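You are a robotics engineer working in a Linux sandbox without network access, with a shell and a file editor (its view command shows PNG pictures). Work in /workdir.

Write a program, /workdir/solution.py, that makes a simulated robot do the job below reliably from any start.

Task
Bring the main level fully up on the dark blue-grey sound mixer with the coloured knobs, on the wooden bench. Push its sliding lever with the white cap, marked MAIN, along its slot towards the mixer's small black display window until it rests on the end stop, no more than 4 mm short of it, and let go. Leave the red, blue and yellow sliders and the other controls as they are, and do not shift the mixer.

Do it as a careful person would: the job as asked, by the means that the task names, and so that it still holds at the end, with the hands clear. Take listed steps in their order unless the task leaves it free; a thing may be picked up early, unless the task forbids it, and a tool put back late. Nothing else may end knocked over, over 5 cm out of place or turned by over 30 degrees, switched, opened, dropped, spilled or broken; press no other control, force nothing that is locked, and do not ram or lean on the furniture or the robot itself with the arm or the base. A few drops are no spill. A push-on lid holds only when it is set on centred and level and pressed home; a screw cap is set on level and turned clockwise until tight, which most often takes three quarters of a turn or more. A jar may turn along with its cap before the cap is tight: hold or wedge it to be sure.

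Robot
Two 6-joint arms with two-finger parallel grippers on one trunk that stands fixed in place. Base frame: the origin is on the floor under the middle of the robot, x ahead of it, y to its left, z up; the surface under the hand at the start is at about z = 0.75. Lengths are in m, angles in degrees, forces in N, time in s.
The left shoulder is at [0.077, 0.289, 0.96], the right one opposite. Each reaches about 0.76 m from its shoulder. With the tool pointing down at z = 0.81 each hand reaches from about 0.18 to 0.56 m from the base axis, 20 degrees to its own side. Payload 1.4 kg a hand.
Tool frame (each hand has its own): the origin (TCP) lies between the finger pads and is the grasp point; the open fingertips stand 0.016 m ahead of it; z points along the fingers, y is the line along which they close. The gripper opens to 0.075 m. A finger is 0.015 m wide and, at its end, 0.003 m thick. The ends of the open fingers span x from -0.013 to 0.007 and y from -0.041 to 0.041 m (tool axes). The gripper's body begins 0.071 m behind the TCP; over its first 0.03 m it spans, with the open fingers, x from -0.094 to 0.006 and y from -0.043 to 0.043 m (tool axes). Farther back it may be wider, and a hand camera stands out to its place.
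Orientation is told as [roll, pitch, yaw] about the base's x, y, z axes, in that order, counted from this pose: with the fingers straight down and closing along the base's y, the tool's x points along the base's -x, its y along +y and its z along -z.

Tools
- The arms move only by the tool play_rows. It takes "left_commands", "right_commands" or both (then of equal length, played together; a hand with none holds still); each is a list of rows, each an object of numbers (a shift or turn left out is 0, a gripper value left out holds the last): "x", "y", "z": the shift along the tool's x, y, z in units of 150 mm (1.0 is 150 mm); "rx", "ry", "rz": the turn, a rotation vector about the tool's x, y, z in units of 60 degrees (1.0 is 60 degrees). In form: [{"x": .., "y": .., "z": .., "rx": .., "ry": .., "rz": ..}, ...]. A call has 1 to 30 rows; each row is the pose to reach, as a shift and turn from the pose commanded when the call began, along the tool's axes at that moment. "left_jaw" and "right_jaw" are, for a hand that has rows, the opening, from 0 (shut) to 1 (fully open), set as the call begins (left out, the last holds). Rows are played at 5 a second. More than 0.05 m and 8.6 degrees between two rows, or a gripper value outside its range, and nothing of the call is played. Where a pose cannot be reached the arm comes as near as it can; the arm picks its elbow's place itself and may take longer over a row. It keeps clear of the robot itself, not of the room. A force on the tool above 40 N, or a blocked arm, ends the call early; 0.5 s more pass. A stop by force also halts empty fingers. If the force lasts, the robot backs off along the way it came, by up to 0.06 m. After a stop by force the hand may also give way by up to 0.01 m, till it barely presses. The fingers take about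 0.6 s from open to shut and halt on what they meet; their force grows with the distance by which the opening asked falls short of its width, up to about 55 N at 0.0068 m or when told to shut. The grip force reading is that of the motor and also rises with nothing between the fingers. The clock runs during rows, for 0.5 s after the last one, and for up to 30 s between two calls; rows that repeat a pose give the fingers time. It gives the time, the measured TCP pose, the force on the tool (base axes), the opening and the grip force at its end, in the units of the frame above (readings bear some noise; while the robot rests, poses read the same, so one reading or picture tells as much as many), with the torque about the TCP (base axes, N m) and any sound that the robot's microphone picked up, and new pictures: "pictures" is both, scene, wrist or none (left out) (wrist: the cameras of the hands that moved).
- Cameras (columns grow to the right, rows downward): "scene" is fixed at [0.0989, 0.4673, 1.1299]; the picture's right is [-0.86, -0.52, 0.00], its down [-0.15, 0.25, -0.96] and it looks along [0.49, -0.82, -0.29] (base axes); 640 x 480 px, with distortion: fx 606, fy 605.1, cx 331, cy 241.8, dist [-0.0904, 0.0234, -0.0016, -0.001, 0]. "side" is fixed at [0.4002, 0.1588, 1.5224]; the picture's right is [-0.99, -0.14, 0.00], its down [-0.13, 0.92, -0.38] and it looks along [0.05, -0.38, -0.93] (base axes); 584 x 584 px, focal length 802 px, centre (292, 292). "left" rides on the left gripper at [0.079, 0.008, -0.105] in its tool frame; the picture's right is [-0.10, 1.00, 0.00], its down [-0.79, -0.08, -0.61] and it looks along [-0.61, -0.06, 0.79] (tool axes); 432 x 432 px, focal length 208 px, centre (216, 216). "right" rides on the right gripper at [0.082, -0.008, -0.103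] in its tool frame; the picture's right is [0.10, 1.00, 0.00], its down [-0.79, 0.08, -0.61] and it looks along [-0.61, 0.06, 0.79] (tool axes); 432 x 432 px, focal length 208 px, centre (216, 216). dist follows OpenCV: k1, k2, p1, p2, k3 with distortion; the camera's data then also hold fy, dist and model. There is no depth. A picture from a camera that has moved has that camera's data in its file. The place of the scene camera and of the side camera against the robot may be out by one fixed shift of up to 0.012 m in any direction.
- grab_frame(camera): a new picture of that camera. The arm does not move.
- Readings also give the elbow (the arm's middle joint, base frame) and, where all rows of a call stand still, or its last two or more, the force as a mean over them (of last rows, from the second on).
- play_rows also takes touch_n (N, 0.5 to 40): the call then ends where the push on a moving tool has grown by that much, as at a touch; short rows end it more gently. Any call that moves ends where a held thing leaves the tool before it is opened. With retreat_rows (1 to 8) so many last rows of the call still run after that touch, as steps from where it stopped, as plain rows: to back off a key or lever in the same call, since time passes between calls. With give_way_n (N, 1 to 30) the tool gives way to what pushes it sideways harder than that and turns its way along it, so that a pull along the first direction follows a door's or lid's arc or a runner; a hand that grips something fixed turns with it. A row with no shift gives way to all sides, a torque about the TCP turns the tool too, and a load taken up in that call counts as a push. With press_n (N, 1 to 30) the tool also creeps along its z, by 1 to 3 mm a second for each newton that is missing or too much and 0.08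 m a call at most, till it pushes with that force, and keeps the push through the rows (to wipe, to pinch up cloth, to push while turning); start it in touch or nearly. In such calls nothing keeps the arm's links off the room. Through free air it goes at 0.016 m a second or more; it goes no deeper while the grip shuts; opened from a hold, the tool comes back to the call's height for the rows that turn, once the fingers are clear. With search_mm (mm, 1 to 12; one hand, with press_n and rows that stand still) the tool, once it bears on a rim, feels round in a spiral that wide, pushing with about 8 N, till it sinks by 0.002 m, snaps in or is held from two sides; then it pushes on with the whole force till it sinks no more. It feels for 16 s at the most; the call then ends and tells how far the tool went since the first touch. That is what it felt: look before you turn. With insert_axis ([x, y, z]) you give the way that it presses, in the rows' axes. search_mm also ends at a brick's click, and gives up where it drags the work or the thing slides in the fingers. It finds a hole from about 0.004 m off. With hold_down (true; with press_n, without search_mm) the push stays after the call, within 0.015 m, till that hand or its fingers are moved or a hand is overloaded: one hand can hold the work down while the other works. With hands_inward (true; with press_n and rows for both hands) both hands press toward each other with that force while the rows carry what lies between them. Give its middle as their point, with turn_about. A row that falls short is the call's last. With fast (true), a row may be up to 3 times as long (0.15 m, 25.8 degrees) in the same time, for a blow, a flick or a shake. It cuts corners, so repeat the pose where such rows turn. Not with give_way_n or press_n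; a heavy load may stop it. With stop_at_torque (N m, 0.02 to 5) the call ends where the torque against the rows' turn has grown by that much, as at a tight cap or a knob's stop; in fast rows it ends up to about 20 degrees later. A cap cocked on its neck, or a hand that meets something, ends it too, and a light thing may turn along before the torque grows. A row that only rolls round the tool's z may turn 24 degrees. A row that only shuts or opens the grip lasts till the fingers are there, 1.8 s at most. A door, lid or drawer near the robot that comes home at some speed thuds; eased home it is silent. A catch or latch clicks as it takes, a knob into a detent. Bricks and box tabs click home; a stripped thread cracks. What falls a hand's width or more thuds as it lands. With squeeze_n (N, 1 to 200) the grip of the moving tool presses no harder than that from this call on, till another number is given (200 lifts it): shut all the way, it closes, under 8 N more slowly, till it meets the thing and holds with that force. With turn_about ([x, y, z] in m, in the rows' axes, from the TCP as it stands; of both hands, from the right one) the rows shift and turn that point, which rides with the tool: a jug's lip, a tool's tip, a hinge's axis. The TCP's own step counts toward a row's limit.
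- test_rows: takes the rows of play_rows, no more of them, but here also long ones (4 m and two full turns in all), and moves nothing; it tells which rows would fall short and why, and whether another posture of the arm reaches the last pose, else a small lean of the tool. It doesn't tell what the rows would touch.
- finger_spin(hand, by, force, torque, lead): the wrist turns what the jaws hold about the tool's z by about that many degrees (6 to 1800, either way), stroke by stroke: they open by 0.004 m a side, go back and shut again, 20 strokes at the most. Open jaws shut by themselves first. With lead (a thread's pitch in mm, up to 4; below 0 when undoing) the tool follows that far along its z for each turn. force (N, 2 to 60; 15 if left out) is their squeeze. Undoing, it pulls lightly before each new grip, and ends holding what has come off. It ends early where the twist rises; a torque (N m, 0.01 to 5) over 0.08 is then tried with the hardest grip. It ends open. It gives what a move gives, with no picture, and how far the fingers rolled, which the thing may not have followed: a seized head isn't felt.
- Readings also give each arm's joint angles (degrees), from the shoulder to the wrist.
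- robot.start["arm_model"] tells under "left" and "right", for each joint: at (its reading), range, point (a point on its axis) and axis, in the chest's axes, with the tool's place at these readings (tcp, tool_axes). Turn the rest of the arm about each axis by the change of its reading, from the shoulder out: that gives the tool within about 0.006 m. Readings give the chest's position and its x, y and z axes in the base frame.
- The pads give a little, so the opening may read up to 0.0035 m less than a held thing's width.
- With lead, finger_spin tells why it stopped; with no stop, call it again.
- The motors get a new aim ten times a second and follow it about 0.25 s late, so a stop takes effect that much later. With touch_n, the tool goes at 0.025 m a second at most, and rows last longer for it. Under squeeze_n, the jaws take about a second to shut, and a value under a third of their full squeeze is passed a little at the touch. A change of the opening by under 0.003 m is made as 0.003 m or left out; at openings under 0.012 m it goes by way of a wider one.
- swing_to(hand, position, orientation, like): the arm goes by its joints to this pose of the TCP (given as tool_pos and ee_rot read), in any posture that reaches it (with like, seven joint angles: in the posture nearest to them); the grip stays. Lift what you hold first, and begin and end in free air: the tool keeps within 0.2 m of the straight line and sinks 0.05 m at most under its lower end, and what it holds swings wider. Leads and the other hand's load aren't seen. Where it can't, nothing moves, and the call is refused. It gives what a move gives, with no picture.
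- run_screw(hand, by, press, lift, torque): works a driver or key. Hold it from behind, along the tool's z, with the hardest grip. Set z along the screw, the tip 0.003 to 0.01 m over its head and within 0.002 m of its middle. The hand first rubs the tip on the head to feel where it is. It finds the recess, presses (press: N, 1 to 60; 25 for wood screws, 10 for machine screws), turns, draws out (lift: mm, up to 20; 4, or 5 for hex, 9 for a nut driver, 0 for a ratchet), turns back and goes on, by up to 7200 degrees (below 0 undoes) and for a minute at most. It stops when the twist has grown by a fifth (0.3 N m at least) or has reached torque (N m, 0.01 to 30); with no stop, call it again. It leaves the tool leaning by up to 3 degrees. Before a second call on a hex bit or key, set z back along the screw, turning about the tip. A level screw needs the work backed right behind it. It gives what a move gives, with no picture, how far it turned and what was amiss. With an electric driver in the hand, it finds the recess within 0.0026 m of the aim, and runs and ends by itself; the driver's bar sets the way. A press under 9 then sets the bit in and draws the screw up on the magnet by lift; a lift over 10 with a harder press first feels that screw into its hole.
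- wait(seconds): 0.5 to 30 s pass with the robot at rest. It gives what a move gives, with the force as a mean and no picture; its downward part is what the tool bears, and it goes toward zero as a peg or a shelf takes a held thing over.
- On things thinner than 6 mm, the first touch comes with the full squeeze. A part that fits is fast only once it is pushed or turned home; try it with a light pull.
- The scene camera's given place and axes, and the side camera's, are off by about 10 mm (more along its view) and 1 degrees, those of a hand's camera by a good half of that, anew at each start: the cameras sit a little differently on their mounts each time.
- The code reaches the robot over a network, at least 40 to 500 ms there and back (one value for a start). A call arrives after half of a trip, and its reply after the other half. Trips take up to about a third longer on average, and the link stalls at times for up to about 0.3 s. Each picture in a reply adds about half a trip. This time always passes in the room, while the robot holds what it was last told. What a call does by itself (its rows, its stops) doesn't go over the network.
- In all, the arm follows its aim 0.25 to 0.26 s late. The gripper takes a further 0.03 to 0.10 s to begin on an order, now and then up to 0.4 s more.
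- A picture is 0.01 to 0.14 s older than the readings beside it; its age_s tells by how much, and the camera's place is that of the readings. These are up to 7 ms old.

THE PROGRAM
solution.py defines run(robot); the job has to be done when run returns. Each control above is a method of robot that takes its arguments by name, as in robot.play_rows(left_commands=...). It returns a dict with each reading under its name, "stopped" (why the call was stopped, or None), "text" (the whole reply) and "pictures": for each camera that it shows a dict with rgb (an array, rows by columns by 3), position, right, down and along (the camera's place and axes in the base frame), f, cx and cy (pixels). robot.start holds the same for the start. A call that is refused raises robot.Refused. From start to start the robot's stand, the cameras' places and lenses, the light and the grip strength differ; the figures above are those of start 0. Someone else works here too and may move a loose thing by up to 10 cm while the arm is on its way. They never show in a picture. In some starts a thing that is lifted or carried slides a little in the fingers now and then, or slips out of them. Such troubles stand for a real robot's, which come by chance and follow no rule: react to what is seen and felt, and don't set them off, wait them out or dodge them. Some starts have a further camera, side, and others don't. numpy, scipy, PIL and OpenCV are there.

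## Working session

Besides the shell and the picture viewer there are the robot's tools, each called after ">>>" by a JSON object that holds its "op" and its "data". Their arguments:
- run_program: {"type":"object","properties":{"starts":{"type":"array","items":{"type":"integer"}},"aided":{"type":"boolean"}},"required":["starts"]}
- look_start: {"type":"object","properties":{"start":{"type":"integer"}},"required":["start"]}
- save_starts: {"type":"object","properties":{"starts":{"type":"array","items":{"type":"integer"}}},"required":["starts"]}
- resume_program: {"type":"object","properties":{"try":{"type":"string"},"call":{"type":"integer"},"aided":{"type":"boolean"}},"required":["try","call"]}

Start 0 reads:
time: 0.0
left_tool_pos: [0.3143, 0.1119, 0.9363]
left_ee_rot: [0.3, -0.2, -0.3]
left_ft_force: [-0.5, -0.1, 0.9]
left_wrist_torque: [-0.01, -0.01, 0.0]
left_width: 0.075
left_finger_force: 0.1
left_joint angles: [32.4, 18.3, 0.0, 93.2, 68.5, 90.3, 32.1]
left_elbow: [0.147, 0.2449, 1.2111]
right_tool_pos: [0.2939, -0.1582, 1.0011]
right_ee_rot: [0.3, 0.0, -0.1]
right_ft_force: [-0.1, 0.0, 0.3]
right_wrist_torque: [0.0, 0.01, 0.0]
right_width: 0.075
right_finger_force: 0.0
right_joint angles: [26.9, 8.7, 0.0, 90.3, 80.8, 89.7, 27.0]
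right_elbow: [0.1142, -0.2728, 1.2209]
chest position: [-0.0, 0.0, 0.96]
chest axes: [[1.0, -0.0002, 0.0], [0.0002, 1.0, 0.0], [0.0, 0.0, 1.0]]
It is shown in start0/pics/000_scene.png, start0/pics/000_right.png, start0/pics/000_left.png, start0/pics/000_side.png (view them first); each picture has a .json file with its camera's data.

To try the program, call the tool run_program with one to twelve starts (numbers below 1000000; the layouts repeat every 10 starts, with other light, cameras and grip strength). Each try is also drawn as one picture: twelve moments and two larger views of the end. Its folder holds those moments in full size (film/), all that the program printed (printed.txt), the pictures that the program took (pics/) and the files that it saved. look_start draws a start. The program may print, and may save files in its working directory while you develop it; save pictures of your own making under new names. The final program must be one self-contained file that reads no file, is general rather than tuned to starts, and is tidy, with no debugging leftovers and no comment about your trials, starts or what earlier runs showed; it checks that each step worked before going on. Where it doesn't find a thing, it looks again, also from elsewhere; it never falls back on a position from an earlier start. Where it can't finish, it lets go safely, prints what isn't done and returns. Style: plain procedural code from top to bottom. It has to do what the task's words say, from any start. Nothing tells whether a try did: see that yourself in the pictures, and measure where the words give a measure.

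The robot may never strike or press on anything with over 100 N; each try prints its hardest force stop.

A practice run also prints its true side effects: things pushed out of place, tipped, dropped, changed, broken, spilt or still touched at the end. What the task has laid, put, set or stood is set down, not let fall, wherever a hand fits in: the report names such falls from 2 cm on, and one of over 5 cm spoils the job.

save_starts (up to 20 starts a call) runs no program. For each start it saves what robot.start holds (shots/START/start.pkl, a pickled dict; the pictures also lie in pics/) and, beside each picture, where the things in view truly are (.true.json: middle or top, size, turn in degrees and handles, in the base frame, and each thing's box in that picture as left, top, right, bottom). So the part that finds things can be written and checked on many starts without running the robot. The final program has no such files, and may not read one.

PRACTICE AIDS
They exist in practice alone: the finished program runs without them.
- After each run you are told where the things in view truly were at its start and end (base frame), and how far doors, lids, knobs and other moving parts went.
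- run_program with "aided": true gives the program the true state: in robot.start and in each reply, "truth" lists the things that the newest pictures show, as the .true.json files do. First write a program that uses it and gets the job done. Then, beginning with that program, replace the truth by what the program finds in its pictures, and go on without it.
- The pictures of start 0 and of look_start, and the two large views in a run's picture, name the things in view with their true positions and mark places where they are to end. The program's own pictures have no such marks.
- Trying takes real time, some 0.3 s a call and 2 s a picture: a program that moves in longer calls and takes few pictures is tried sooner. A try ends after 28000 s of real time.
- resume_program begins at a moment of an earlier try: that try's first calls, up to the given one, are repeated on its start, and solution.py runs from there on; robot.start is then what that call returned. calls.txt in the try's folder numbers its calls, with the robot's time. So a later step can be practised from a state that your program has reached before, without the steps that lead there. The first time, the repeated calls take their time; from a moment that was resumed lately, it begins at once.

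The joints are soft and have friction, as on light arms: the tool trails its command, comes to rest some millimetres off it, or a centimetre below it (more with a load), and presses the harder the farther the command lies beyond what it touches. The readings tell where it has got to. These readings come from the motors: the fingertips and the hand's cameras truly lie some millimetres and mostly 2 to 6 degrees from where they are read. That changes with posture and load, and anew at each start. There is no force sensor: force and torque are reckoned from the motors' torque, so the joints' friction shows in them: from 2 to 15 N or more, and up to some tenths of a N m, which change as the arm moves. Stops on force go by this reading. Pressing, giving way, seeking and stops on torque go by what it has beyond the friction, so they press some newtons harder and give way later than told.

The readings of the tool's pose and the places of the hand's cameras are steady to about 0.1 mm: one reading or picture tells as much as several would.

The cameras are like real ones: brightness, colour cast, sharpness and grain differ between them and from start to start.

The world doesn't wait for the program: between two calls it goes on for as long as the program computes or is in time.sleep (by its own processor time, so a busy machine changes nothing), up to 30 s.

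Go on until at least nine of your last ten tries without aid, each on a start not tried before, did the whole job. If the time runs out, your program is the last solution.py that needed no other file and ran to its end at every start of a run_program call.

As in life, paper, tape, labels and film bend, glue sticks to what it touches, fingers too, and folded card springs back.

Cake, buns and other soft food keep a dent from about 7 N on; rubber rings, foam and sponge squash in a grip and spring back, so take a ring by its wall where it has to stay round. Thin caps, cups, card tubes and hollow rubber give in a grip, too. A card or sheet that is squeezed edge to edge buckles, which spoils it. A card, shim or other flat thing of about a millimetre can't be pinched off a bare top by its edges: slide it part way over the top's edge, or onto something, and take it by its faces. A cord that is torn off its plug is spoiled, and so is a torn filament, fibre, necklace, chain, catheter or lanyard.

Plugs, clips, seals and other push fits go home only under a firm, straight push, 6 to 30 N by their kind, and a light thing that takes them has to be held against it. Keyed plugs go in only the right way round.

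```bash
cd /workdir; ls -laR . | head -50; cat start0/pics/*.json
```

```text
.:
total 16
drwxr-xr-x  4 agent agent 4096 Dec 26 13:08 .
drwxr-xr-x 22 root  root  4096 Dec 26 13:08 ..
drwxr-xr-x  2 agent agent 4096 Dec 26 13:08 pics
drwxr-xr-x  3 agent agent 4096 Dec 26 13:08 start0

./pics:
total 8
drwxr-xr-x 2 agent agent 4096 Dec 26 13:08 .
drwxr-xr-x 4 agent agent 4096 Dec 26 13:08 ..

./start0:
total 12
drwxr-xr-x 3 agent agent 4096 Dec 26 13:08 .
drwxr-xr-x 4 agent agent 4096 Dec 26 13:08 ..
drwxr-xr-x 2 agent agent 4096 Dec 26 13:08 pics

./start0/pics:
total 1416
drwxr-xr-x 2 agent agent   4096 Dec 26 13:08 .
drwxr-xr-x 3 agent agent   4096 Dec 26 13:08 ..
-rw-r--r-- 1 agent agent    199 Jan  1  1970 000_left.json
-rw-r--r-- 1 agent agent 288112 Jan  1  1970 000_left.png
-rw-r--r-- 1 agent agent    198 Jan  1  1970 000_right.json
-rw-r--r-- 1 agent agent 253572 Jan  1  1970 000_right.png
-rw-r--r-- 1 agent agent    277 Jan  1  1970 000_scene.json
-rw-r--r-- 1 agent agent 368917 Jan  1  1970 000_scene.png
-rw-r--r-- 1 agent agent    195 Jan  1  1970 000_side.json
-rw-r--r-- 1 agent agent 504515 Jan  1  1970 000_side.png
{"position": [0.2341, 0.1184, 1.0418], "right": [0.1015, 0.9948, 0.0053], "down": [0.7852, -0.0834, 0.6136], "along": [0.6109, -0.0583, -0.7896], "f": 208.1, "cx": 216.0, "cy": 216.0, "age_s": 0.052}{"position": [0.2127, -0.1667, 1.1034], "right": [-0.0973, 0.9953, 0.0059], "down": [0.7873, 0.0734, 0.6123], "along": [0.609, 0.0642, -0.7906], "f": 208.1, "cx": 216.0, "cy": 216.0, "age_s": 0.028}{"position": [0.0989, 0.4673, 1.1299], "right": [-0.857, -0.5153, 0.0], "down": [-0.1504, 0.2501, -0.9565], "along": [0.4929, -0.8197, -0.2919], "f": 606.0, "cx": 331.0, "cy": 241.8, "fy": 605.1, "dist": [-0.0904, 0.0234, -0.0016, -0.001, 0], "model": "radial",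 "age_s": 0.048}{"position": [0.4002, 0.1588, 1.5224], "right": [-0.9897, -0.1435, 0.0], "down": [-0.1327, 0.9154, -0.38], "along": [0.0545, -0.376, -0.925], "f": 802.3, "cx": 292.0, "cy": 292.0, "age_s": 0.038}
```

View /workdir/start0/pics/000_scene.png

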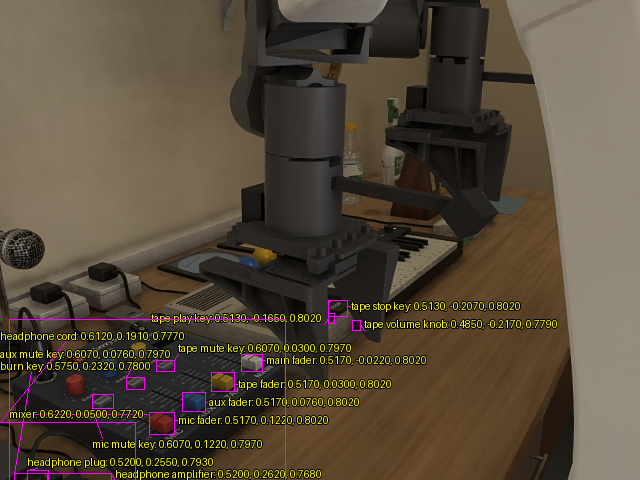

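View /workdir/start0/pics/000_right.png

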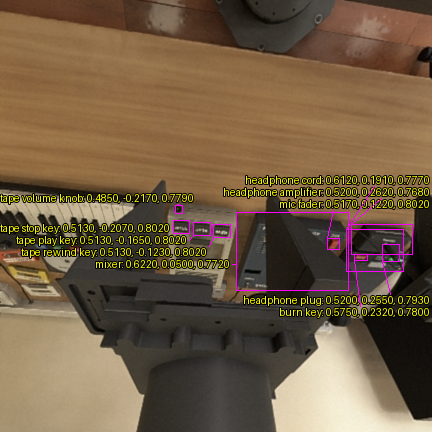

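View /workdir/start0/pics/000_left.png

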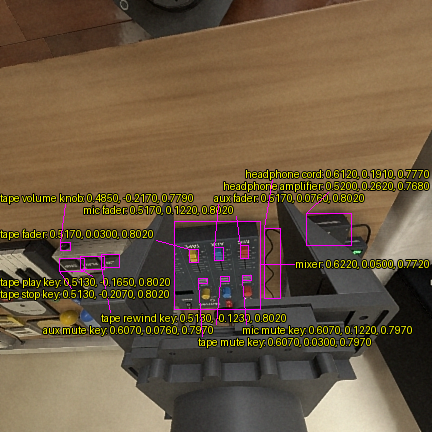

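View /workdir/start0/pics/000_side.png

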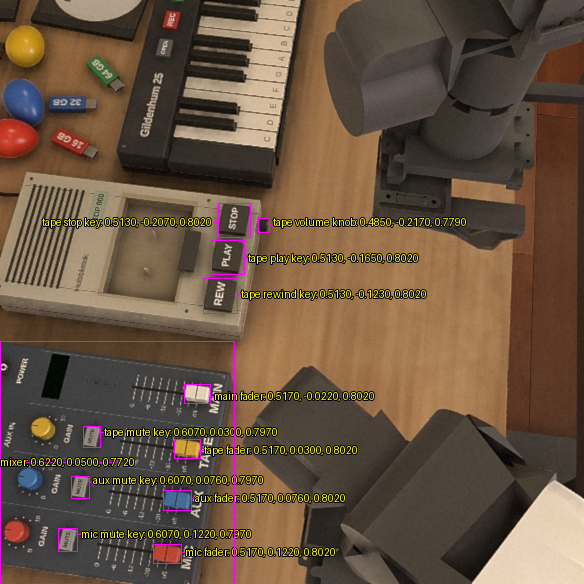

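>>> {"op": "save_starts", "data": {"starts": [0,1,2,3,4,5,6,7,8,9,10,11,12,13,14,15,16,17,18,19]}}

```text
shots/0: start.pkl, pics/000_scene.true.json, pics/000_right.true.json, pics/000_left.true.json, pics/000_side.true.json
shots/1: start.pkl, pics/000_scene.true.json, pics/000_right.true.json, pics/000_left.true.json, pics/000_side.true.json
shots/2: start.pkl, pics/000_scene.true.json, pics/000_right.true.json, pics/000_left.true.json, pics/000_side.true.json
shots/3: start.pkl, pics/000_scene.true.json, pics/000_right.true.json, pics/000_left.true.json, pics/000_side.true.json
shots/4: start.pkl, pics/000_scene.true.json, pics/000_right.true.json, pics/000_left.true.json, pics/000_side.true.json
shots/5: start.pkl, pics/000_scene.true.json, pics/000_right.true.json, pics/000_left.true.json, pics/000_side.true.json
shots/6: start.pkl, pics/000_scene.true.json, pics/000_right.true.json, pics/000_left.true.json, pics/000_side.true.json
shots/7: start.pkl, pics/000_scene.true.json, pics/000_right.true.json, pics/000_left.true.json, pics/000_side.true.json
shots/8: start.pkl, pics/000_scene.true.json, pics/000_right.true.json, pics/000_left.true.json, pics/000_side.true.json
shots/9: start.pkl, pics/000_scene.true.json, pics/000_right.true.json, pics/000_left.true.json, pics/000_side.true.json
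shots/10: start.pkl, pics/000_scene.true.json, pics/000_right.true.json, pics/000_left.true.json, pics/000_side.true.json
shots/11: start.pkl, pics/000_scene.true.json, pics/000_right.true.json, pics/000_left.true.json, pics/000_side.true.json
shots/12: start.pkl, pics/000_scene.true.json, pics/000_right.true.json, pics/000_left.true.json, pics/000_side.true.json
shots/13: start.pkl, pics/000_scene.true.json, pics/000_right.true.json, pics/000_left.true.json, pics/000_side.true.json
shots/14: start.pkl, pics/000_scene.true.json, pics/000_right.true.json, pics/000_left.true.json, pics/000_side.true.json
shots/15: start.pkl, pics/000_scene.true.json, pics/000_right.true.json, pics/000_left.true.json, pics/000_side.true.json
shots/16: start.pkl, pics/000_scene.true.json, pics/000_right.true.json, pics/000_left.true.json, pics/000_side.true.json
shots/17: start.pkl, pics/000_scene.true.json, pics/000_right.true.json, pics/000_left.true.json, pics/000_side.true.json
shots/18: start.pkl, pics/000_scene.true.json, pics/000_right.true.json, pics/000_left.true.json, pics/000_side.true.json
shots/19: start.pkl, pics/000_scene.true.json, pics/000_right.true.json, pics/000_left.true.json, pics/000_side.true.json
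```

```bash
cd /workdir; ls shots/0 shots/0/pics; cat shots/0/pics/000_side.true.json; python3 -c "
import pickle
d=pickle.load(open('shots/0/start.pkl','rb'))
for k,v in d.items():
    if k=='pictures':
        for c,p in v.items(): print(c,{a:(b.shape if hasattr(b,'shape') else b) for a,b in p.items()})
    else: print(k,repr(v))
"; nproc; python3 -c "import cv2,scipy,numpy;print(cv2.__version__,scipy.__version__,numpy.__version__)"
```

```text
shots/0:
pics
start.pkl

shots/0/pics:
000_left.json
000_left.png
000_left.true.json
000_right.json
000_right.png
000_right.true.json
000_scene.json
000_scene.png
000_scene.true.json
000_side.json
000_side.png
000_side.true.json
{"time_s": 0.0, "things": [{"name": "main fader", "centre": [0.517, -0.022, 0.802], "handles": [[0.517, -0.022, 0.804]], "moves": "slides", "axis": [1.0, 0.0, 0.0], "now": 0.0, "shut_open": [0.0, 0.06], "box": [184, 384, 210, 403]}, {"name": "mic fader", "centre": [0.517, 0.122, 0.802], "handles": [[0.517, 0.122, 0.804]], "moves": "slides", "axis": [1.0, 0.0, 0.0], "now": 0.0, "shut_open": [0.0, 0.06], "box": [153, 544, 181, 563]}, {"name": "aux fader", "centre": [0.517, 0.076, 0.802], "handles": [[0.517, 0.076, 0.804]], "moves": "slides", "axis": [1.0, 0.0, 0.0], "now": 0.0, "shut_open": [0.0, 0.06], "box": [163, 490, 191, 510]}, {"name": "tape fader", "centre": [0.517, 0.03, 0.802], "handles": [[0.517, 0.03, 0.804]], "moves": "slides", "axis": [1.0, 0.0, 0.0], "now": 0.0, "shut_open": [0.0, 0.06], "box": [174, 439, 200, 458]}, {"name": "headphone plug", "centre": [0.52, 0.255, 0.793], "size": [0.013, 0.013, 0.07], "yaw": -90.0, "tilt": 0, "foot_top_z": [0.758, 0.828]}, {"name": "tape play key", "centre": [0.513, -0.165, 0.802], "handles": [[0.513, -0.165, 0.806]], "moves": "slides", "axis": [0.0, 0.0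, -1.0], "now": -0.0, "shut_open": [0.0, 0.004], "box": [211, 240, 244, 274]}, {"name": "tape rewind key", "centre": [0.513, -0.123, 0.802], "handles": [[0.513, -0.123, 0.806]], "moves": "slides", "axis": [0.0, 0.0, -1.0], "now": -0.0, "shut_open": [0.0, 0.004], "box": [203, 278, 237, 313]}, {"name": "tape volume knob", "centre": [0.485, -0.217, 0.779], "handles": [[0.484, -0.217, 0.779]], "moves": "turns", "axis": [1.0, 0.0, 0.0], "pivot": [0.489, -0.217, 0.779], "now": 135.0, "shut_open": [0.0, 270.0], "box": [258, 218, 269, 232]}, {"name": "tape stop key", "centre": [0.513, -0.207, 0.802], "handles": [[0.513, -0.207, 0.806]], "moves": "slides", "axis": [0.0, 0.0, -1.0], "now": -0.0, "shut_open": [0.0, 0.004], "box": [218, 203, 250, 237]}, {"name": "headphone amplifier", "centre": [0.52, 0.262, 0.768], "size": [0.114, 0.056, 0.037], "yaw": -90.0, "tilt": 0, "foot_top_z": [0.75, 0.787]}, {"name": "mic mute key", "centre": [0.607, 0.122, 0.797], "handles": [[0.607, 0.122, 0.799]], "moves": "slides", "axis": [0.0, 0.0, -1.0], "now": -0.0, "shut_open": [0.0, 0.002], "box": [58, 528, 77, 551]}, {"name": "aux mute key", "centre": [0.607, 0.076, 0.797], "handles": [[0.607, 0.076, 0.799]], "moves": "slides", "axis": [0.0, 0.0, -1.0], "now": -0.0, "shut_open": [0.0, 0.002], "box": [71, 476, 89, 498]}, {"name": "burn key", "centre": [0.575, 0.232, 0.78], "handles": [[0.575, 0.232, 0.782]], "moves": "slides", "axis": [0.0, 0.0, -1.0], "now": -0.0, "shut_open": [0.0, 0.002]}, {"name": "tape mute key", "centre": [0.607, 0.03, 0.797], "handles": [[0.607, 0.03, 0.799]], "moves": "slides", "axis": [0.0, 0.0, -1.0], "now": -0.0, "shut_open": [0.0, 0.002], "box": [83, 426, 100, 447]}, {"name": "mixer", "centre": [0.622, 0.05, 0.772], "size": [0.2, 0.264, 0.045], "yaw": -90.0, "tilt": 0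, "foot_top_z": [0.75, 0.795], "box": [0, 341, 234, 584]}, {"name": "headphone cord", "centre": [0.612, 0.191, 0.777], "corners": [[0.798, 0.204, 0.796], [0.52, 0.256, 0.838], [0.5, 0.18, 0.773], [0.798, 0.204, 0.796]], "top_z": 0.858}]}stopped None
text 'time: 0.0\nleft_tool_pos: [0.3143, 0.1119, 0.9363]\nleft_ee_rot: [0.3, -0.2, -0.3]\nleft_ft_force: [-0.5, -0.1, 0.9]\nleft_wrist_torque: [-0.01, -0.01, 0.0]\nleft_width: 0.075\nleft_finger_force: 0.1\nleft_joint angles: [32.4, 18.3, 0.0, 93.2, 68.5, 90.3, 32.1]\nleft_elbow: [0.147, 0.2449, 1.2111]\nright_tool_pos: [0.2939, -0.1582, 1.0011]\nright_ee_rot: [0.3, 0.0, -0.1]\nright_ft_force: [-0.1, 0.0, 0.3]\nright_wrist_torque: [0.0, 0.01, 0.0]\nright_width: 0.075\nright_finger_force: 0.0\nright_joint angles: [26.9, 8.7, 0.0, 90.3, 80.8, 89.7, 27.0]\nright_elbow: [0.1142, -0.2728, 1.2209]\nchest position: [-0.0, 0.0, 0.96]\nchest axes: [[1.0, -0.0002, 0.0], [0.0002, 1.0, 0.0], [0.0, 0.0, 1.0]]'
time 0.0
left_tool_pos [0.3143, 0.1119, 0.9363]
left_ee_rot [0.3, -0.2, -0.3]
left_ft_force [-0.5, -0.1, 0.9]
left_wrist_torque [-0.01, -0.01, 0.0]
left_width 0.075
left_finger_force 0.1
left_joint angles [32.4, 18.3, 0.0, 93.2, 68.5, 90.3, 32.1]
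left_elbow [0.147, 0.2449, 1.2111]
right_tool_pos [0.2939, -0.1582, 1.0011]
right_ee_rot [0.3, 0.0, -0.1]
right_ft_force [-0.1, 0.0, 0.3]
right_wrist_torque [0.0, 0.01, 0.0]
right_width 0.075
right_finger_force 0.0
right_joint angles [26.9, 8.7, 0.0, 90.3, 80.8, 89.7, 27.0]
right_elbow [0.1142, -0.2728, 1.2209]
chest position [-0.0, 0.0, 0.96]
chest axes [[1.0, -0.0002, 0.0], [0.0002, 1.0, 0.0], [0.0, 0.0, 1.0]]
scene {'position': (3,), 'right': (3,), 'down': (3,), 'along': (3,), 'f': 606.0, 'cx': 331.0, 'cy': 241.8, 'fy': 605.1, 'dist': (5,), 'model': 'radial', 'age_s': 0.048, 'rgb': (480, 640, 3)}
right {'position': (3,), 'right': (3,), 'down': (3,), 'along': (3,), 'f': 208.1, 'cx': 216.0, 'cy': 216.0, 'age_s': 0.028, 'rgb': (432, 432, 3)}
left {'position': (3,), 'right': (3,), 'down': (3,), 'along': (3,), 'f': 208.1, 'cx': 216.0, 'cy': 216.0, 'age_s': 0.052, 'rgb': (432, 432, 3)}
side {'position': (3,), 'right': (3,), 'down': (3,), 'along': (3,), 'f': 802.3, 'cx': 292.0, 'cy': 292.0, 'age_s': 0.038, 'rgb': (584, 584, 3)}
arm_model {'left': {'at': [32.41, 18.28, 0.0, 93.2, 68.51, 90.31, 32.11], 'range': [[-148.0, 173.0], [-88.0, 118.0], [0.0, 0.0], [2.0, 175.0], [-88.0, 88.0], [2.0, 178.0], [-118.0, 118.0]], 'point': [[0.06, 0.3, -0.0409], [0.0769, 0.2893, 0.0], [0.0769, 0.2893, 0.0], [0.1468, 0.2449, 0.2507], [0.3578, 0.1109, 0.2168], [0.3912, 0.0898, 0.1428], [0.3579, 0.1111, 0.1075]], 'axis': [[0.0, 0.0, -1.0], [0.5359, 0.8443, 0.0], [0.0, 0.0, 0.0], [0.5359, 0.8443, 0.0], [0.5359, 0.8443, 0.0], [0.8443, -0.5359, 0.0002], [-0.003, -0.0045, 1.0]], 'slides': [False, False, False, False, False, False, False], 'tcp': [0.3143, 0.1119, -0.0236], 'tool_axes': [[-1.0, 0.0051, -0.003], [0.0051, 1.0, 0.0045], [0.003, 0.0045, -1.0]]}, 'right': {'at': [26.89, 8.75, 0.0, 90.33,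 80.76, 89.73, 26.96], 'range': [[-148.0, 173.0], [-88.0, 118.0], [0.0, 0.0], [2.0, 175.0], [-88.0, 88.0], [2.0, 178.0], [-118.0, 118.0]], 'point': [[0.06, -0.3, -0.0409], [0.0778, -0.2909, 0.0], [0.0778, -0.2909, 0.0], [0.1136, -0.2728, 0.2609], [0.3379, -0.1591, 0.2815], [0.3733, -0.1411, 0.2076], [0.338, -0.1588, 0.1722]], 'axis': [[0.0, 0.0, 1.0], [-0.4523, 0.8919, 0.0], [0.0, 0.0, 0.0], [-0.4523, 0.8919, 0.0], [-0.4523, 0.8919, 0.0], [-0.8919, -0.4523, -0.0027], [0.0002, 0.0054, -1.0]], 'slides': [False, False, False, False, False, False, False], 'tcp': [0.2941, -0.158, 0.0412], 'tool_axes': [[-1.0, 0.0012, -0.0002], [0.0012, 1.0, 0.0054], [0.0002, 0.0054, -1.0]]}}
2
4.12.0 1.16.1 2.3.5
```

```bash
cd /workdir; python3 -c "
import pickle,json,glob
for s in range(20):
    d=pickle.load(open(f'shots/{s}/start.pkl','rb'))
    T={}
    for f in glob.glob(f'shots/{s}/pics/*.true.json'):
        j=json.load(open(f))
        for t in (j if isinstance(j,list) else j.get('things',j)):
            T[t['name']]=t
    print(s,list(d['pictures']),d['left_tool_pos'],d['right_tool_pos'],d['pictures']['scene']['position'],d['pictures']['scene']['along'])
    for n in T:
        if n in('mixer','main fader','mic fader'): print('    ',{k:v for k,v in T[n].items() if k!='box'})
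"
```

```text
0 ['scene', 'right', 'left', 'side'] [0.3143, 0.1119, 0.9363] [0.2939, -0.1582, 1.0011] [0.0989 0.4673 1.1299] [ 0.4929 -0.8197 -0.2919]
     {'name': 'main fader', 'centre': [0.517, -0.022, 0.802], 'handles': [[0.517, -0.022, 0.804]], 'moves': 'slides', 'axis': [1.0, 0.0, 0.0], 'now': 0.0, 'shut_open': [0.0, 0.06]}
     {'name': 'mic fader', 'centre': [0.517, 0.122, 0.802], 'handles': [[0.517, 0.122, 0.804]], 'moves': 'slides', 'axis': [1.0, 0.0, 0.0], 'now': 0.0, 'shut_open': [0.0, 0.06]}
     {'name': 'mixer', 'centre': [0.622, 0.05, 0.772], 'size': [0.2, 0.264, 0.045], 'yaw': -90.0, 'tilt': 0, 'foot_top_z': [0.75, 0.795]}
1 ['scene', 'right', 'left', 'side'] [0.2938, 0.1603, 0.9951] [0.3111, -0.1201, 0.9536] [0.3363 0.6165 1.0919] [ 0.0598 -0.9649 -0.2556]
     {'name': 'main fader', 'centre': [0.467, 0.028, 0.802], 'handles': [[0.467, 0.028, 0.804]], 'moves': 'slides', 'axis': [1.0, 0.0, 0.0], 'now': 0.0, 'shut_open': [0.0, 0.06]}
     {'name': 'mic fader', 'centre': [0.467, 0.172, 0.802], 'handles': [[0.467, 0.172, 0.804]], 'moves': 'slides', 'axis': [1.0, 0.0, 0.0], 'now': 0.0, 'shut_open': [0.0, 0.06]}
2 ['scene', 'right', 'left', 'side'] [0.3741, 0.1293, 0.9156] [0.2931, -0.1588, 0.9846] [ 0.1761 -0.5812  1.0999] [ 0.304   0.9174 -0.2567]
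     {'name': 'main fader', 'centre': [0.467, -0.022, 0.802], 'handles': [[0.467, -0.022, 0.804]], 'moves': 'slides', 'axis': [1.0, 0.0, 0.0], 'now': 0.0, 'shut_open': [0.0, 0.06]}
     {'name': 'mic fader', 'centre': [0.467, 0.122, 0.802], 'handles': [[0.467, 0.122, 0.804]], 'moves': 'slides', 'axis': [1.0, 0.0, 0.0], 'now': 0.0, 'shut_open': [0.0, 0.06]}
     {'name': 'mixer', 'centre': [0.572, 0.05, 0.772], 'size': [0.2, 0.264, 0.045], 'yaw': -90.0, 'tilt': 0, 'foot_top_z': [0.75, 0.795]}
3 ['scene', 'right', 'left', 'side'] [0.3644, 0.1544, 0.9153] [0.3787, -0.2152, 0.9146] [0.8729 0.3298 1.1668] [-0.7386 -0.5161 -0.4338]
     {'name': 'main fader', 'centre': [0.517, -0.022, 0.802], 'handles': [[0.517, -0.022, 0.804]], 'moves': 'slides', 'axis': [1.0, 0.0, 0.0], 'now': 0.0, 'shut_open': [0.0, 0.06]}
     {'name': 'mic fader', 'centre': [0.517, 0.122, 0.802], 'handles': [[0.517, 0.122, 0.804]], 'moves': 'slides', 'axis': [1.0, 0.0, 0.0], 'now': 0.0, 'shut_open': [0.0, 0.06]}
4 ['scene', 'right', 'left', 'side'] [0.3064, 0.1354, 0.9565] [0.3701, -0.1352, 0.9145] [0.8399 0.3559 1.1425] [-0.7576 -0.5179 -0.3972]
     {'name': 'main fader', 'centre': [0.467, 0.028, 0.802], 'handles': [[0.467, 0.028, 0.804]], 'moves': 'slides', 'axis': [1.0, 0.0, 0.0], 'now': 0.0, 'shut_open': [0.0, 0.06]}
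     {'name': 'mic fader', 'centre': [0.467, 0.172, 0.802], 'handles': [[0.467, 0.172, 0.804]], 'moves': 'slides', 'axis': [1.0, 0.0, 0.0], 'now': 0.0, 'shut_open': [0.0, 0.06]}
5 ['scene', 'right', 'left', 'side'] [0.3205, 0.0917, 0.9411] [0.3568, -0.1676, 0.9147] [0.0983 0.502  1.0839] [ 0.4326 -0.8716 -0.2307]
     {'name': 'main fader', 'centre': [0.467, -0.022, 0.802], 'handles': [[0.467, -0.022, 0.804]], 'moves': 'slides', 'axis': [1.0, 0.0, 0.0], 'now': 0.0, 'shut_open': [0.0, 0.06]}
     {'name': 'mic fader', 'centre': [0.467, 0.122, 0.802], 'handles': [[0.467, 0.122, 0.804]], 'moves': 'slides', 'axis': [1.0, 0.0, 0.0], 'now': 0.0, 'shut_open': [0.0, 0.06]}
6 ['scene', 'right', 'left', 'side'] [0.2605, 0.0842, 0.9941] [0.2997, -0.1459, 0.9796] [ 0.8955 -0.4305  1.038 ] [-0.7662  0.613  -0.1929]
     {'name': 'main fader', 'centre': [0.517, -0.022, 0.802], 'handles': [[0.517, -0.022, 0.804]], 'moves': 'slides', 'axis': [1.0, 0.0, 0.0], 'now': 0.0, 'shut_open': [0.0, 0.06]}
     {'name': 'mic fader', 'centre': [0.517, 0.122, 0.802], 'handles': [[0.517, 0.122, 0.804]], 'moves': 'slides', 'axis': [1.0, 0.0, 0.0], 'now': 0.0, 'shut_open': [0.0, 0.06]}
7 ['scene', 'right', 'left', 'side'] [0.2919, 0.1624, 0.974] [0.3124, -0.1148, 0.9648] [ 0.2236 -0.5364  1.1591] [ 0.2293  0.9107 -0.3436]
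     {'name': 'main fader', 'centre': [0.467, 0.028, 0.802], 'handles': [[0.467, 0.028, 0.804]], 'moves': 'slides', 'axis': [1.0, 0.0, 0.0], 'now': 0.0, 'shut_open': [0.0, 0.06]}
     {'name': 'mic fader', 'centre': [0.467, 0.172, 0.802], 'handles': [[0.467, 0.172, 0.804]], 'moves': 'slides', 'axis': [1.0, 0.0, 0.0], 'now': 0.0, 'shut_open': [0.0, 0.06]}
8 ['scene', 'right', 'left', 'side'] [0.3055, 0.1315, 0.9835] [0.393, -0.1763, 0.9147] [ 0.8559 -0.3712  1.1114] [-0.7699  0.5454 -0.3314]
     {'name': 'main fader', 'centre': [0.467, -0.022, 0.802], 'handles': [[0.467, -0.022, 0.804]], 'moves': 'slides', 'axis': [1.0, 0.0, 0.0], 'now': 0.0, 'shut_open': [0.0, 0.06]}
     {'name': 'mic fader', 'centre': [0.467, 0.122, 0.802], 'handles': [[0.467, 0.122, 0.804]], 'moves': 'slides', 'axis': [1.0, 0.0, 0.0], 'now': 0.0, 'shut_open': [0.0, 0.06]}
9 ['scene', 'right', 'left', 'side'] [0.3824, 0.1901, 0.9152] [0.3698, -0.1372, 0.9148] [ 0.8265 -0.4088  1.133 ] [-0.6629  0.6451 -0.38  ]
     {'name': 'main fader', 'centre': [0.517, -0.022, 0.802], 'handles': [[0.517, -0.022, 0.804]], 'moves': 'slides', 'axis': [1.0, 0.0, 0.0], 'now': 0.0, 'shut_open': [0.0, 0.06]}
     {'name': 'mic fader', 'centre': [0.517, 0.122, 0.802], 'handles': [[0.517, 0.122, 0.804]], 'moves': 'slides', 'axis': [1.0, 0.0, 0.0], 'now': 0.0, 'shut_open': [0.0, 0.06]}
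10 ['scene', 'right', 'left', 'side'] [0.2627, 0.0753, 0.9904] [0.3423, -0.1964, 0.9145] [0.7711 0.4075 1.1752] [-0.5806 -0.6835 -0.4423]
     {'name': 'main fader', 'centre': [0.517, -0.022, 0.802], 'handles': [[0.517, -0.022, 0.804]], 'moves': 'slides', 'axis': [1.0, 0.0, 0.0], 'now': 0.0, 'shut_open': [0.0, 0.06]}
11 ['scene', 'right', 'left', 'side'] [0.3024, 0.1396, 0.9979] [0.3146, -0.1122, 0.9817] [0.052  0.4974 1.1491] [ 0.5354 -0.7809 -0.3219]
     {'name': 'main fader', 'centre': [0.467, 0.028, 0.802], 'handles': [[0.467, 0.028, 0.804]], 'moves': 'slides', 'axis': [1.0, 0.0, 0.0], 'now': 0.0, 'shut_open': [0.0, 0.06]}
     {'name': 'mic fader', 'centre': [0.467, 0.172, 0.802], 'handles': [[0.467, 0.172, 0.804]], 'moves': 'slides', 'axis': [1.0, 0.0, 0.0], 'now': 0.0, 'shut_open': [0.0, 0.06]}
12 ['scene', 'right', 'left', 'side'] [0.3233, 0.091, 0.9152] [0.3455, -0.1895, 0.9628] [ 0.7903 -0.4505  1.1585] [-0.6535  0.6463 -0.394 ]
     {'name': 'main fader', 'centre': [0.467, -0.022, 0.802], 'handles': [[0.467, -0.022, 0.804]], 'moves': 'slides', 'axis': [1.0, 0.0, 0.0], 'now': 0.0, 'shut_open': [0.0, 0.06]}
     {'name': 'mic fader', 'centre': [0.467, 0.122, 0.802], 'handles': [[0.467, 0.122, 0.804]], 'moves': 'slides', 'axis': [1.0, 0.0, 0.0], 'now': 0.0, 'shut_open': [0.0, 0.06]}
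13 ['scene', 'right', 'left', 'side'] [0.318, 0.0986, 0.9801] [0.3005, -0.1439, 0.9716] [0.2099 0.5598 1.0242] [ 0.3241 -0.9353 -0.1418]
     {'name': 'main fader', 'centre': [0.517, -0.022, 0.802], 'handles': [[0.517, -0.022, 0.804]], 'moves': 'slides', 'axis': [1.0, 0.0, 0.0], 'now': 0.0, 'shut_open': [0.0, 0.06]}
     {'name': 'mic fader', 'centre': [0.517, 0.122, 0.802], 'handles': [[0.517, 0.122, 0.804]], 'moves': 'slides', 'axis': [1.0, 0.0, 0.0], 'now': 0.0, 'shut_open': [0.0, 0.06]}
14 ['scene', 'right', 'left', 'side'] [0.3863, 0.2096, 0.9144] [0.3144, -0.1089, 0.9589] [0.1311 0.5976 1.1102] [ 0.3588 -0.8967 -0.2593]
     {'name': 'main fader', 'centre': [0.467, 0.028, 0.802], 'handles': [[0.467, 0.028, 0.804]], 'moves': 'slides', 'axis': [1.0, 0.0, 0.0], 'now': 0.0, 'shut_open': [0.0, 0.06]}
     {'name': 'mic fader', 'centre': [0.467, 0.172, 0.802], 'handles': [[0.467, 0.172, 0.804]], 'moves': 'slides', 'axis': [1.0, 0.0, 0.0], 'now': 0.0, 'shut_open': [0.0, 0.06]}
15 ['scene', 'right', 'left', 'side'] [0.371, 0.1397, 0.9154] [0.3413, -0.1973, 0.9446] [ 0.5076 -0.6078  1.1061] [-0.1983  0.9386 -0.2822]
     {'name': 'main fader', 'centre': [0.467, -0.022, 0.802], 'handles': [[0.467, -0.022, 0.804]], 'moves': 'slides', 'axis': [1.0, 0.0, 0.0], 'now': 0.0, 'shut_open': [0.0, 0.06]}
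     {'name': 'mic fader', 'centre': [0.467, 0.122, 0.802], 'handles': [[0.467, 0.122, 0.804]], 'moves': 'slides', 'axis': [1.0, 0.0, 0.0], 'now': 0.0, 'shut_open': [0.0, 0.06]}
16 ['scene', 'right', 'left', 'side'] [0.3157, 0.1066, 0.9451] [0.3051, -0.1343, 0.9759] [ 0.8093 -0.4814  1.0733] [-0.637   0.7274 -0.2553]
     {'name': 'main fader', 'centre': [0.517, -0.022, 0.802], 'handles': [[0.517, -0.022, 0.804]], 'moves': 'slides', 'axis': [1.0, 0.0, 0.0], 'now': 0.0, 'shut_open': [0.0, 0.06]}
     {'name': 'mic fader', 'centre': [0.517, 0.122, 0.802], 'handles': [[0.517, 0.122, 0.804]], 'moves': 'slides', 'axis': [1.0, 0.0, 0.0], 'now': 0.0, 'shut_open': [0.0, 0.06]}
     {'name': 'mixer', 'centre': [0.622, 0.05, 0.772], 'size': [0.2, 0.264, 0.045], 'yaw': -90.0, 'tilt': 0, 'foot_top_z': [0.75, 0.795]}
17 ['scene', 'right', 'left', 'side'] [0.3653, 0.146, 0.915] [0.3208, -0.0872, 0.9625] [ 0.1021 -0.5103  1.0857] [ 0.42    0.8779 -0.2301]
     {'name': 'main fader', 'centre': [0.467, 0.028, 0.802], 'handles': [[0.467, 0.028, 0.804]], 'moves': 'slides', 'axis': [1.0, 0.0, 0.0], 'now': 0.0, 'shut_open': [0.0, 0.06]}
     {'name': 'mic fader', 'centre': [0.467, 0.172, 0.802], 'handles': [[0.467, 0.172, 0.804]], 'moves': 'slides', 'axis': [1.0, 0.0, 0.0], 'now': 0.0, 'shut_open': [0.0, 0.06]}
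     {'name': 'mixer', 'centre': [0.572, 0.1, 0.772], 'size': [0.2, 0.264, 0.045], 'yaw': -90.0, 'tilt': 0, 'foot_top_z': [0.75, 0.795]}
18 ['scene', 'right', 'left', 'side'] [0.3059, 0.1305, 1.0075] [0.292, -0.1604, 1.011] [ 0.7389 -0.4703  1.1458] [-0.5953  0.7073 -0.3812]
     {'name': 'main fader', 'centre': [0.467, -0.022, 0.802], 'handles': [[0.467, -0.022, 0.804]], 'moves': 'slides', 'axis': [1.0, 0.0, 0.0], 'now': 0.0, 'shut_open': [0.0, 0.06]}
     {'name': 'mic fader', 'centre': [0.467, 0.122, 0.802], 'handles': [[0.467, 0.122, 0.804]], 'moves': 'slides', 'axis': [1.0, 0.0, 0.0], 'now': 0.0, 'shut_open': [0.0, 0.06]}
19 ['scene', 'right', 'left', 'side'] [0.317, 0.1071, 0.9611] [0.2856, -0.1714, 1.0171] [ 0.8173 -0.4874  1.145 ] [-0.6403  0.6754 -0.3659]
     {'name': 'main fader', 'centre': [0.517, -0.022, 0.802], 'handles': [[0.517, -0.022, 0.804]], 'moves': 'slides', 'axis': [1.0, 0.0, 0.0], 'now': 0.0, 'shut_open': [0.0, 0.06]}
     {'name': 'mic fader', 'centre': [0.517, 0.122, 0.802], 'handles': [[0.517, 0.122, 0.804]], 'moves': 'slides', 'axis': [1.0, 0.0, 0.0], 'now': 0.0, 'shut_open': [0.0, 0.06]}
```

```bash
cd /workdir; mkdir -p view; cat > montage.py <<'E'
import pickle,sys,numpy as np,cv2
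cam=sys.argv[1]; ss=[int(a) for a in sys.argv[3:]]
ims=[]
for s in ss:
    d=pickle.load(open(f'shots/{s}/start.pkl','rb'))
    if cam not in d['pictures']: continue
    im=d['pictures'][cam]['rgb'][:,:,::-1].copy()
    cv2.putText(im,str(s),(5,25),0,0.9,(0,255,0),2)
    ims.append(im)
n=4 if cam in('left','right') else 3
while len(ims)%n: ims.append(ims[0]*0)
cv2.imwrite(sys.argv[2],np.vstack([np.hstack(ims[i:i+n]) for i in range(0,len(ims),n)]))
E
python3 montage.py side view/side.png 0 1 2 3 4 5 6 7 8; python3 montage.py scene view/scene.png 0 1 2 3 4 5 6 7 8 9 10 11; python3 montage.py left view/left.png 0 1 2 3 4 5 6 7 8 9 10 11
```

```text
(no output)
```

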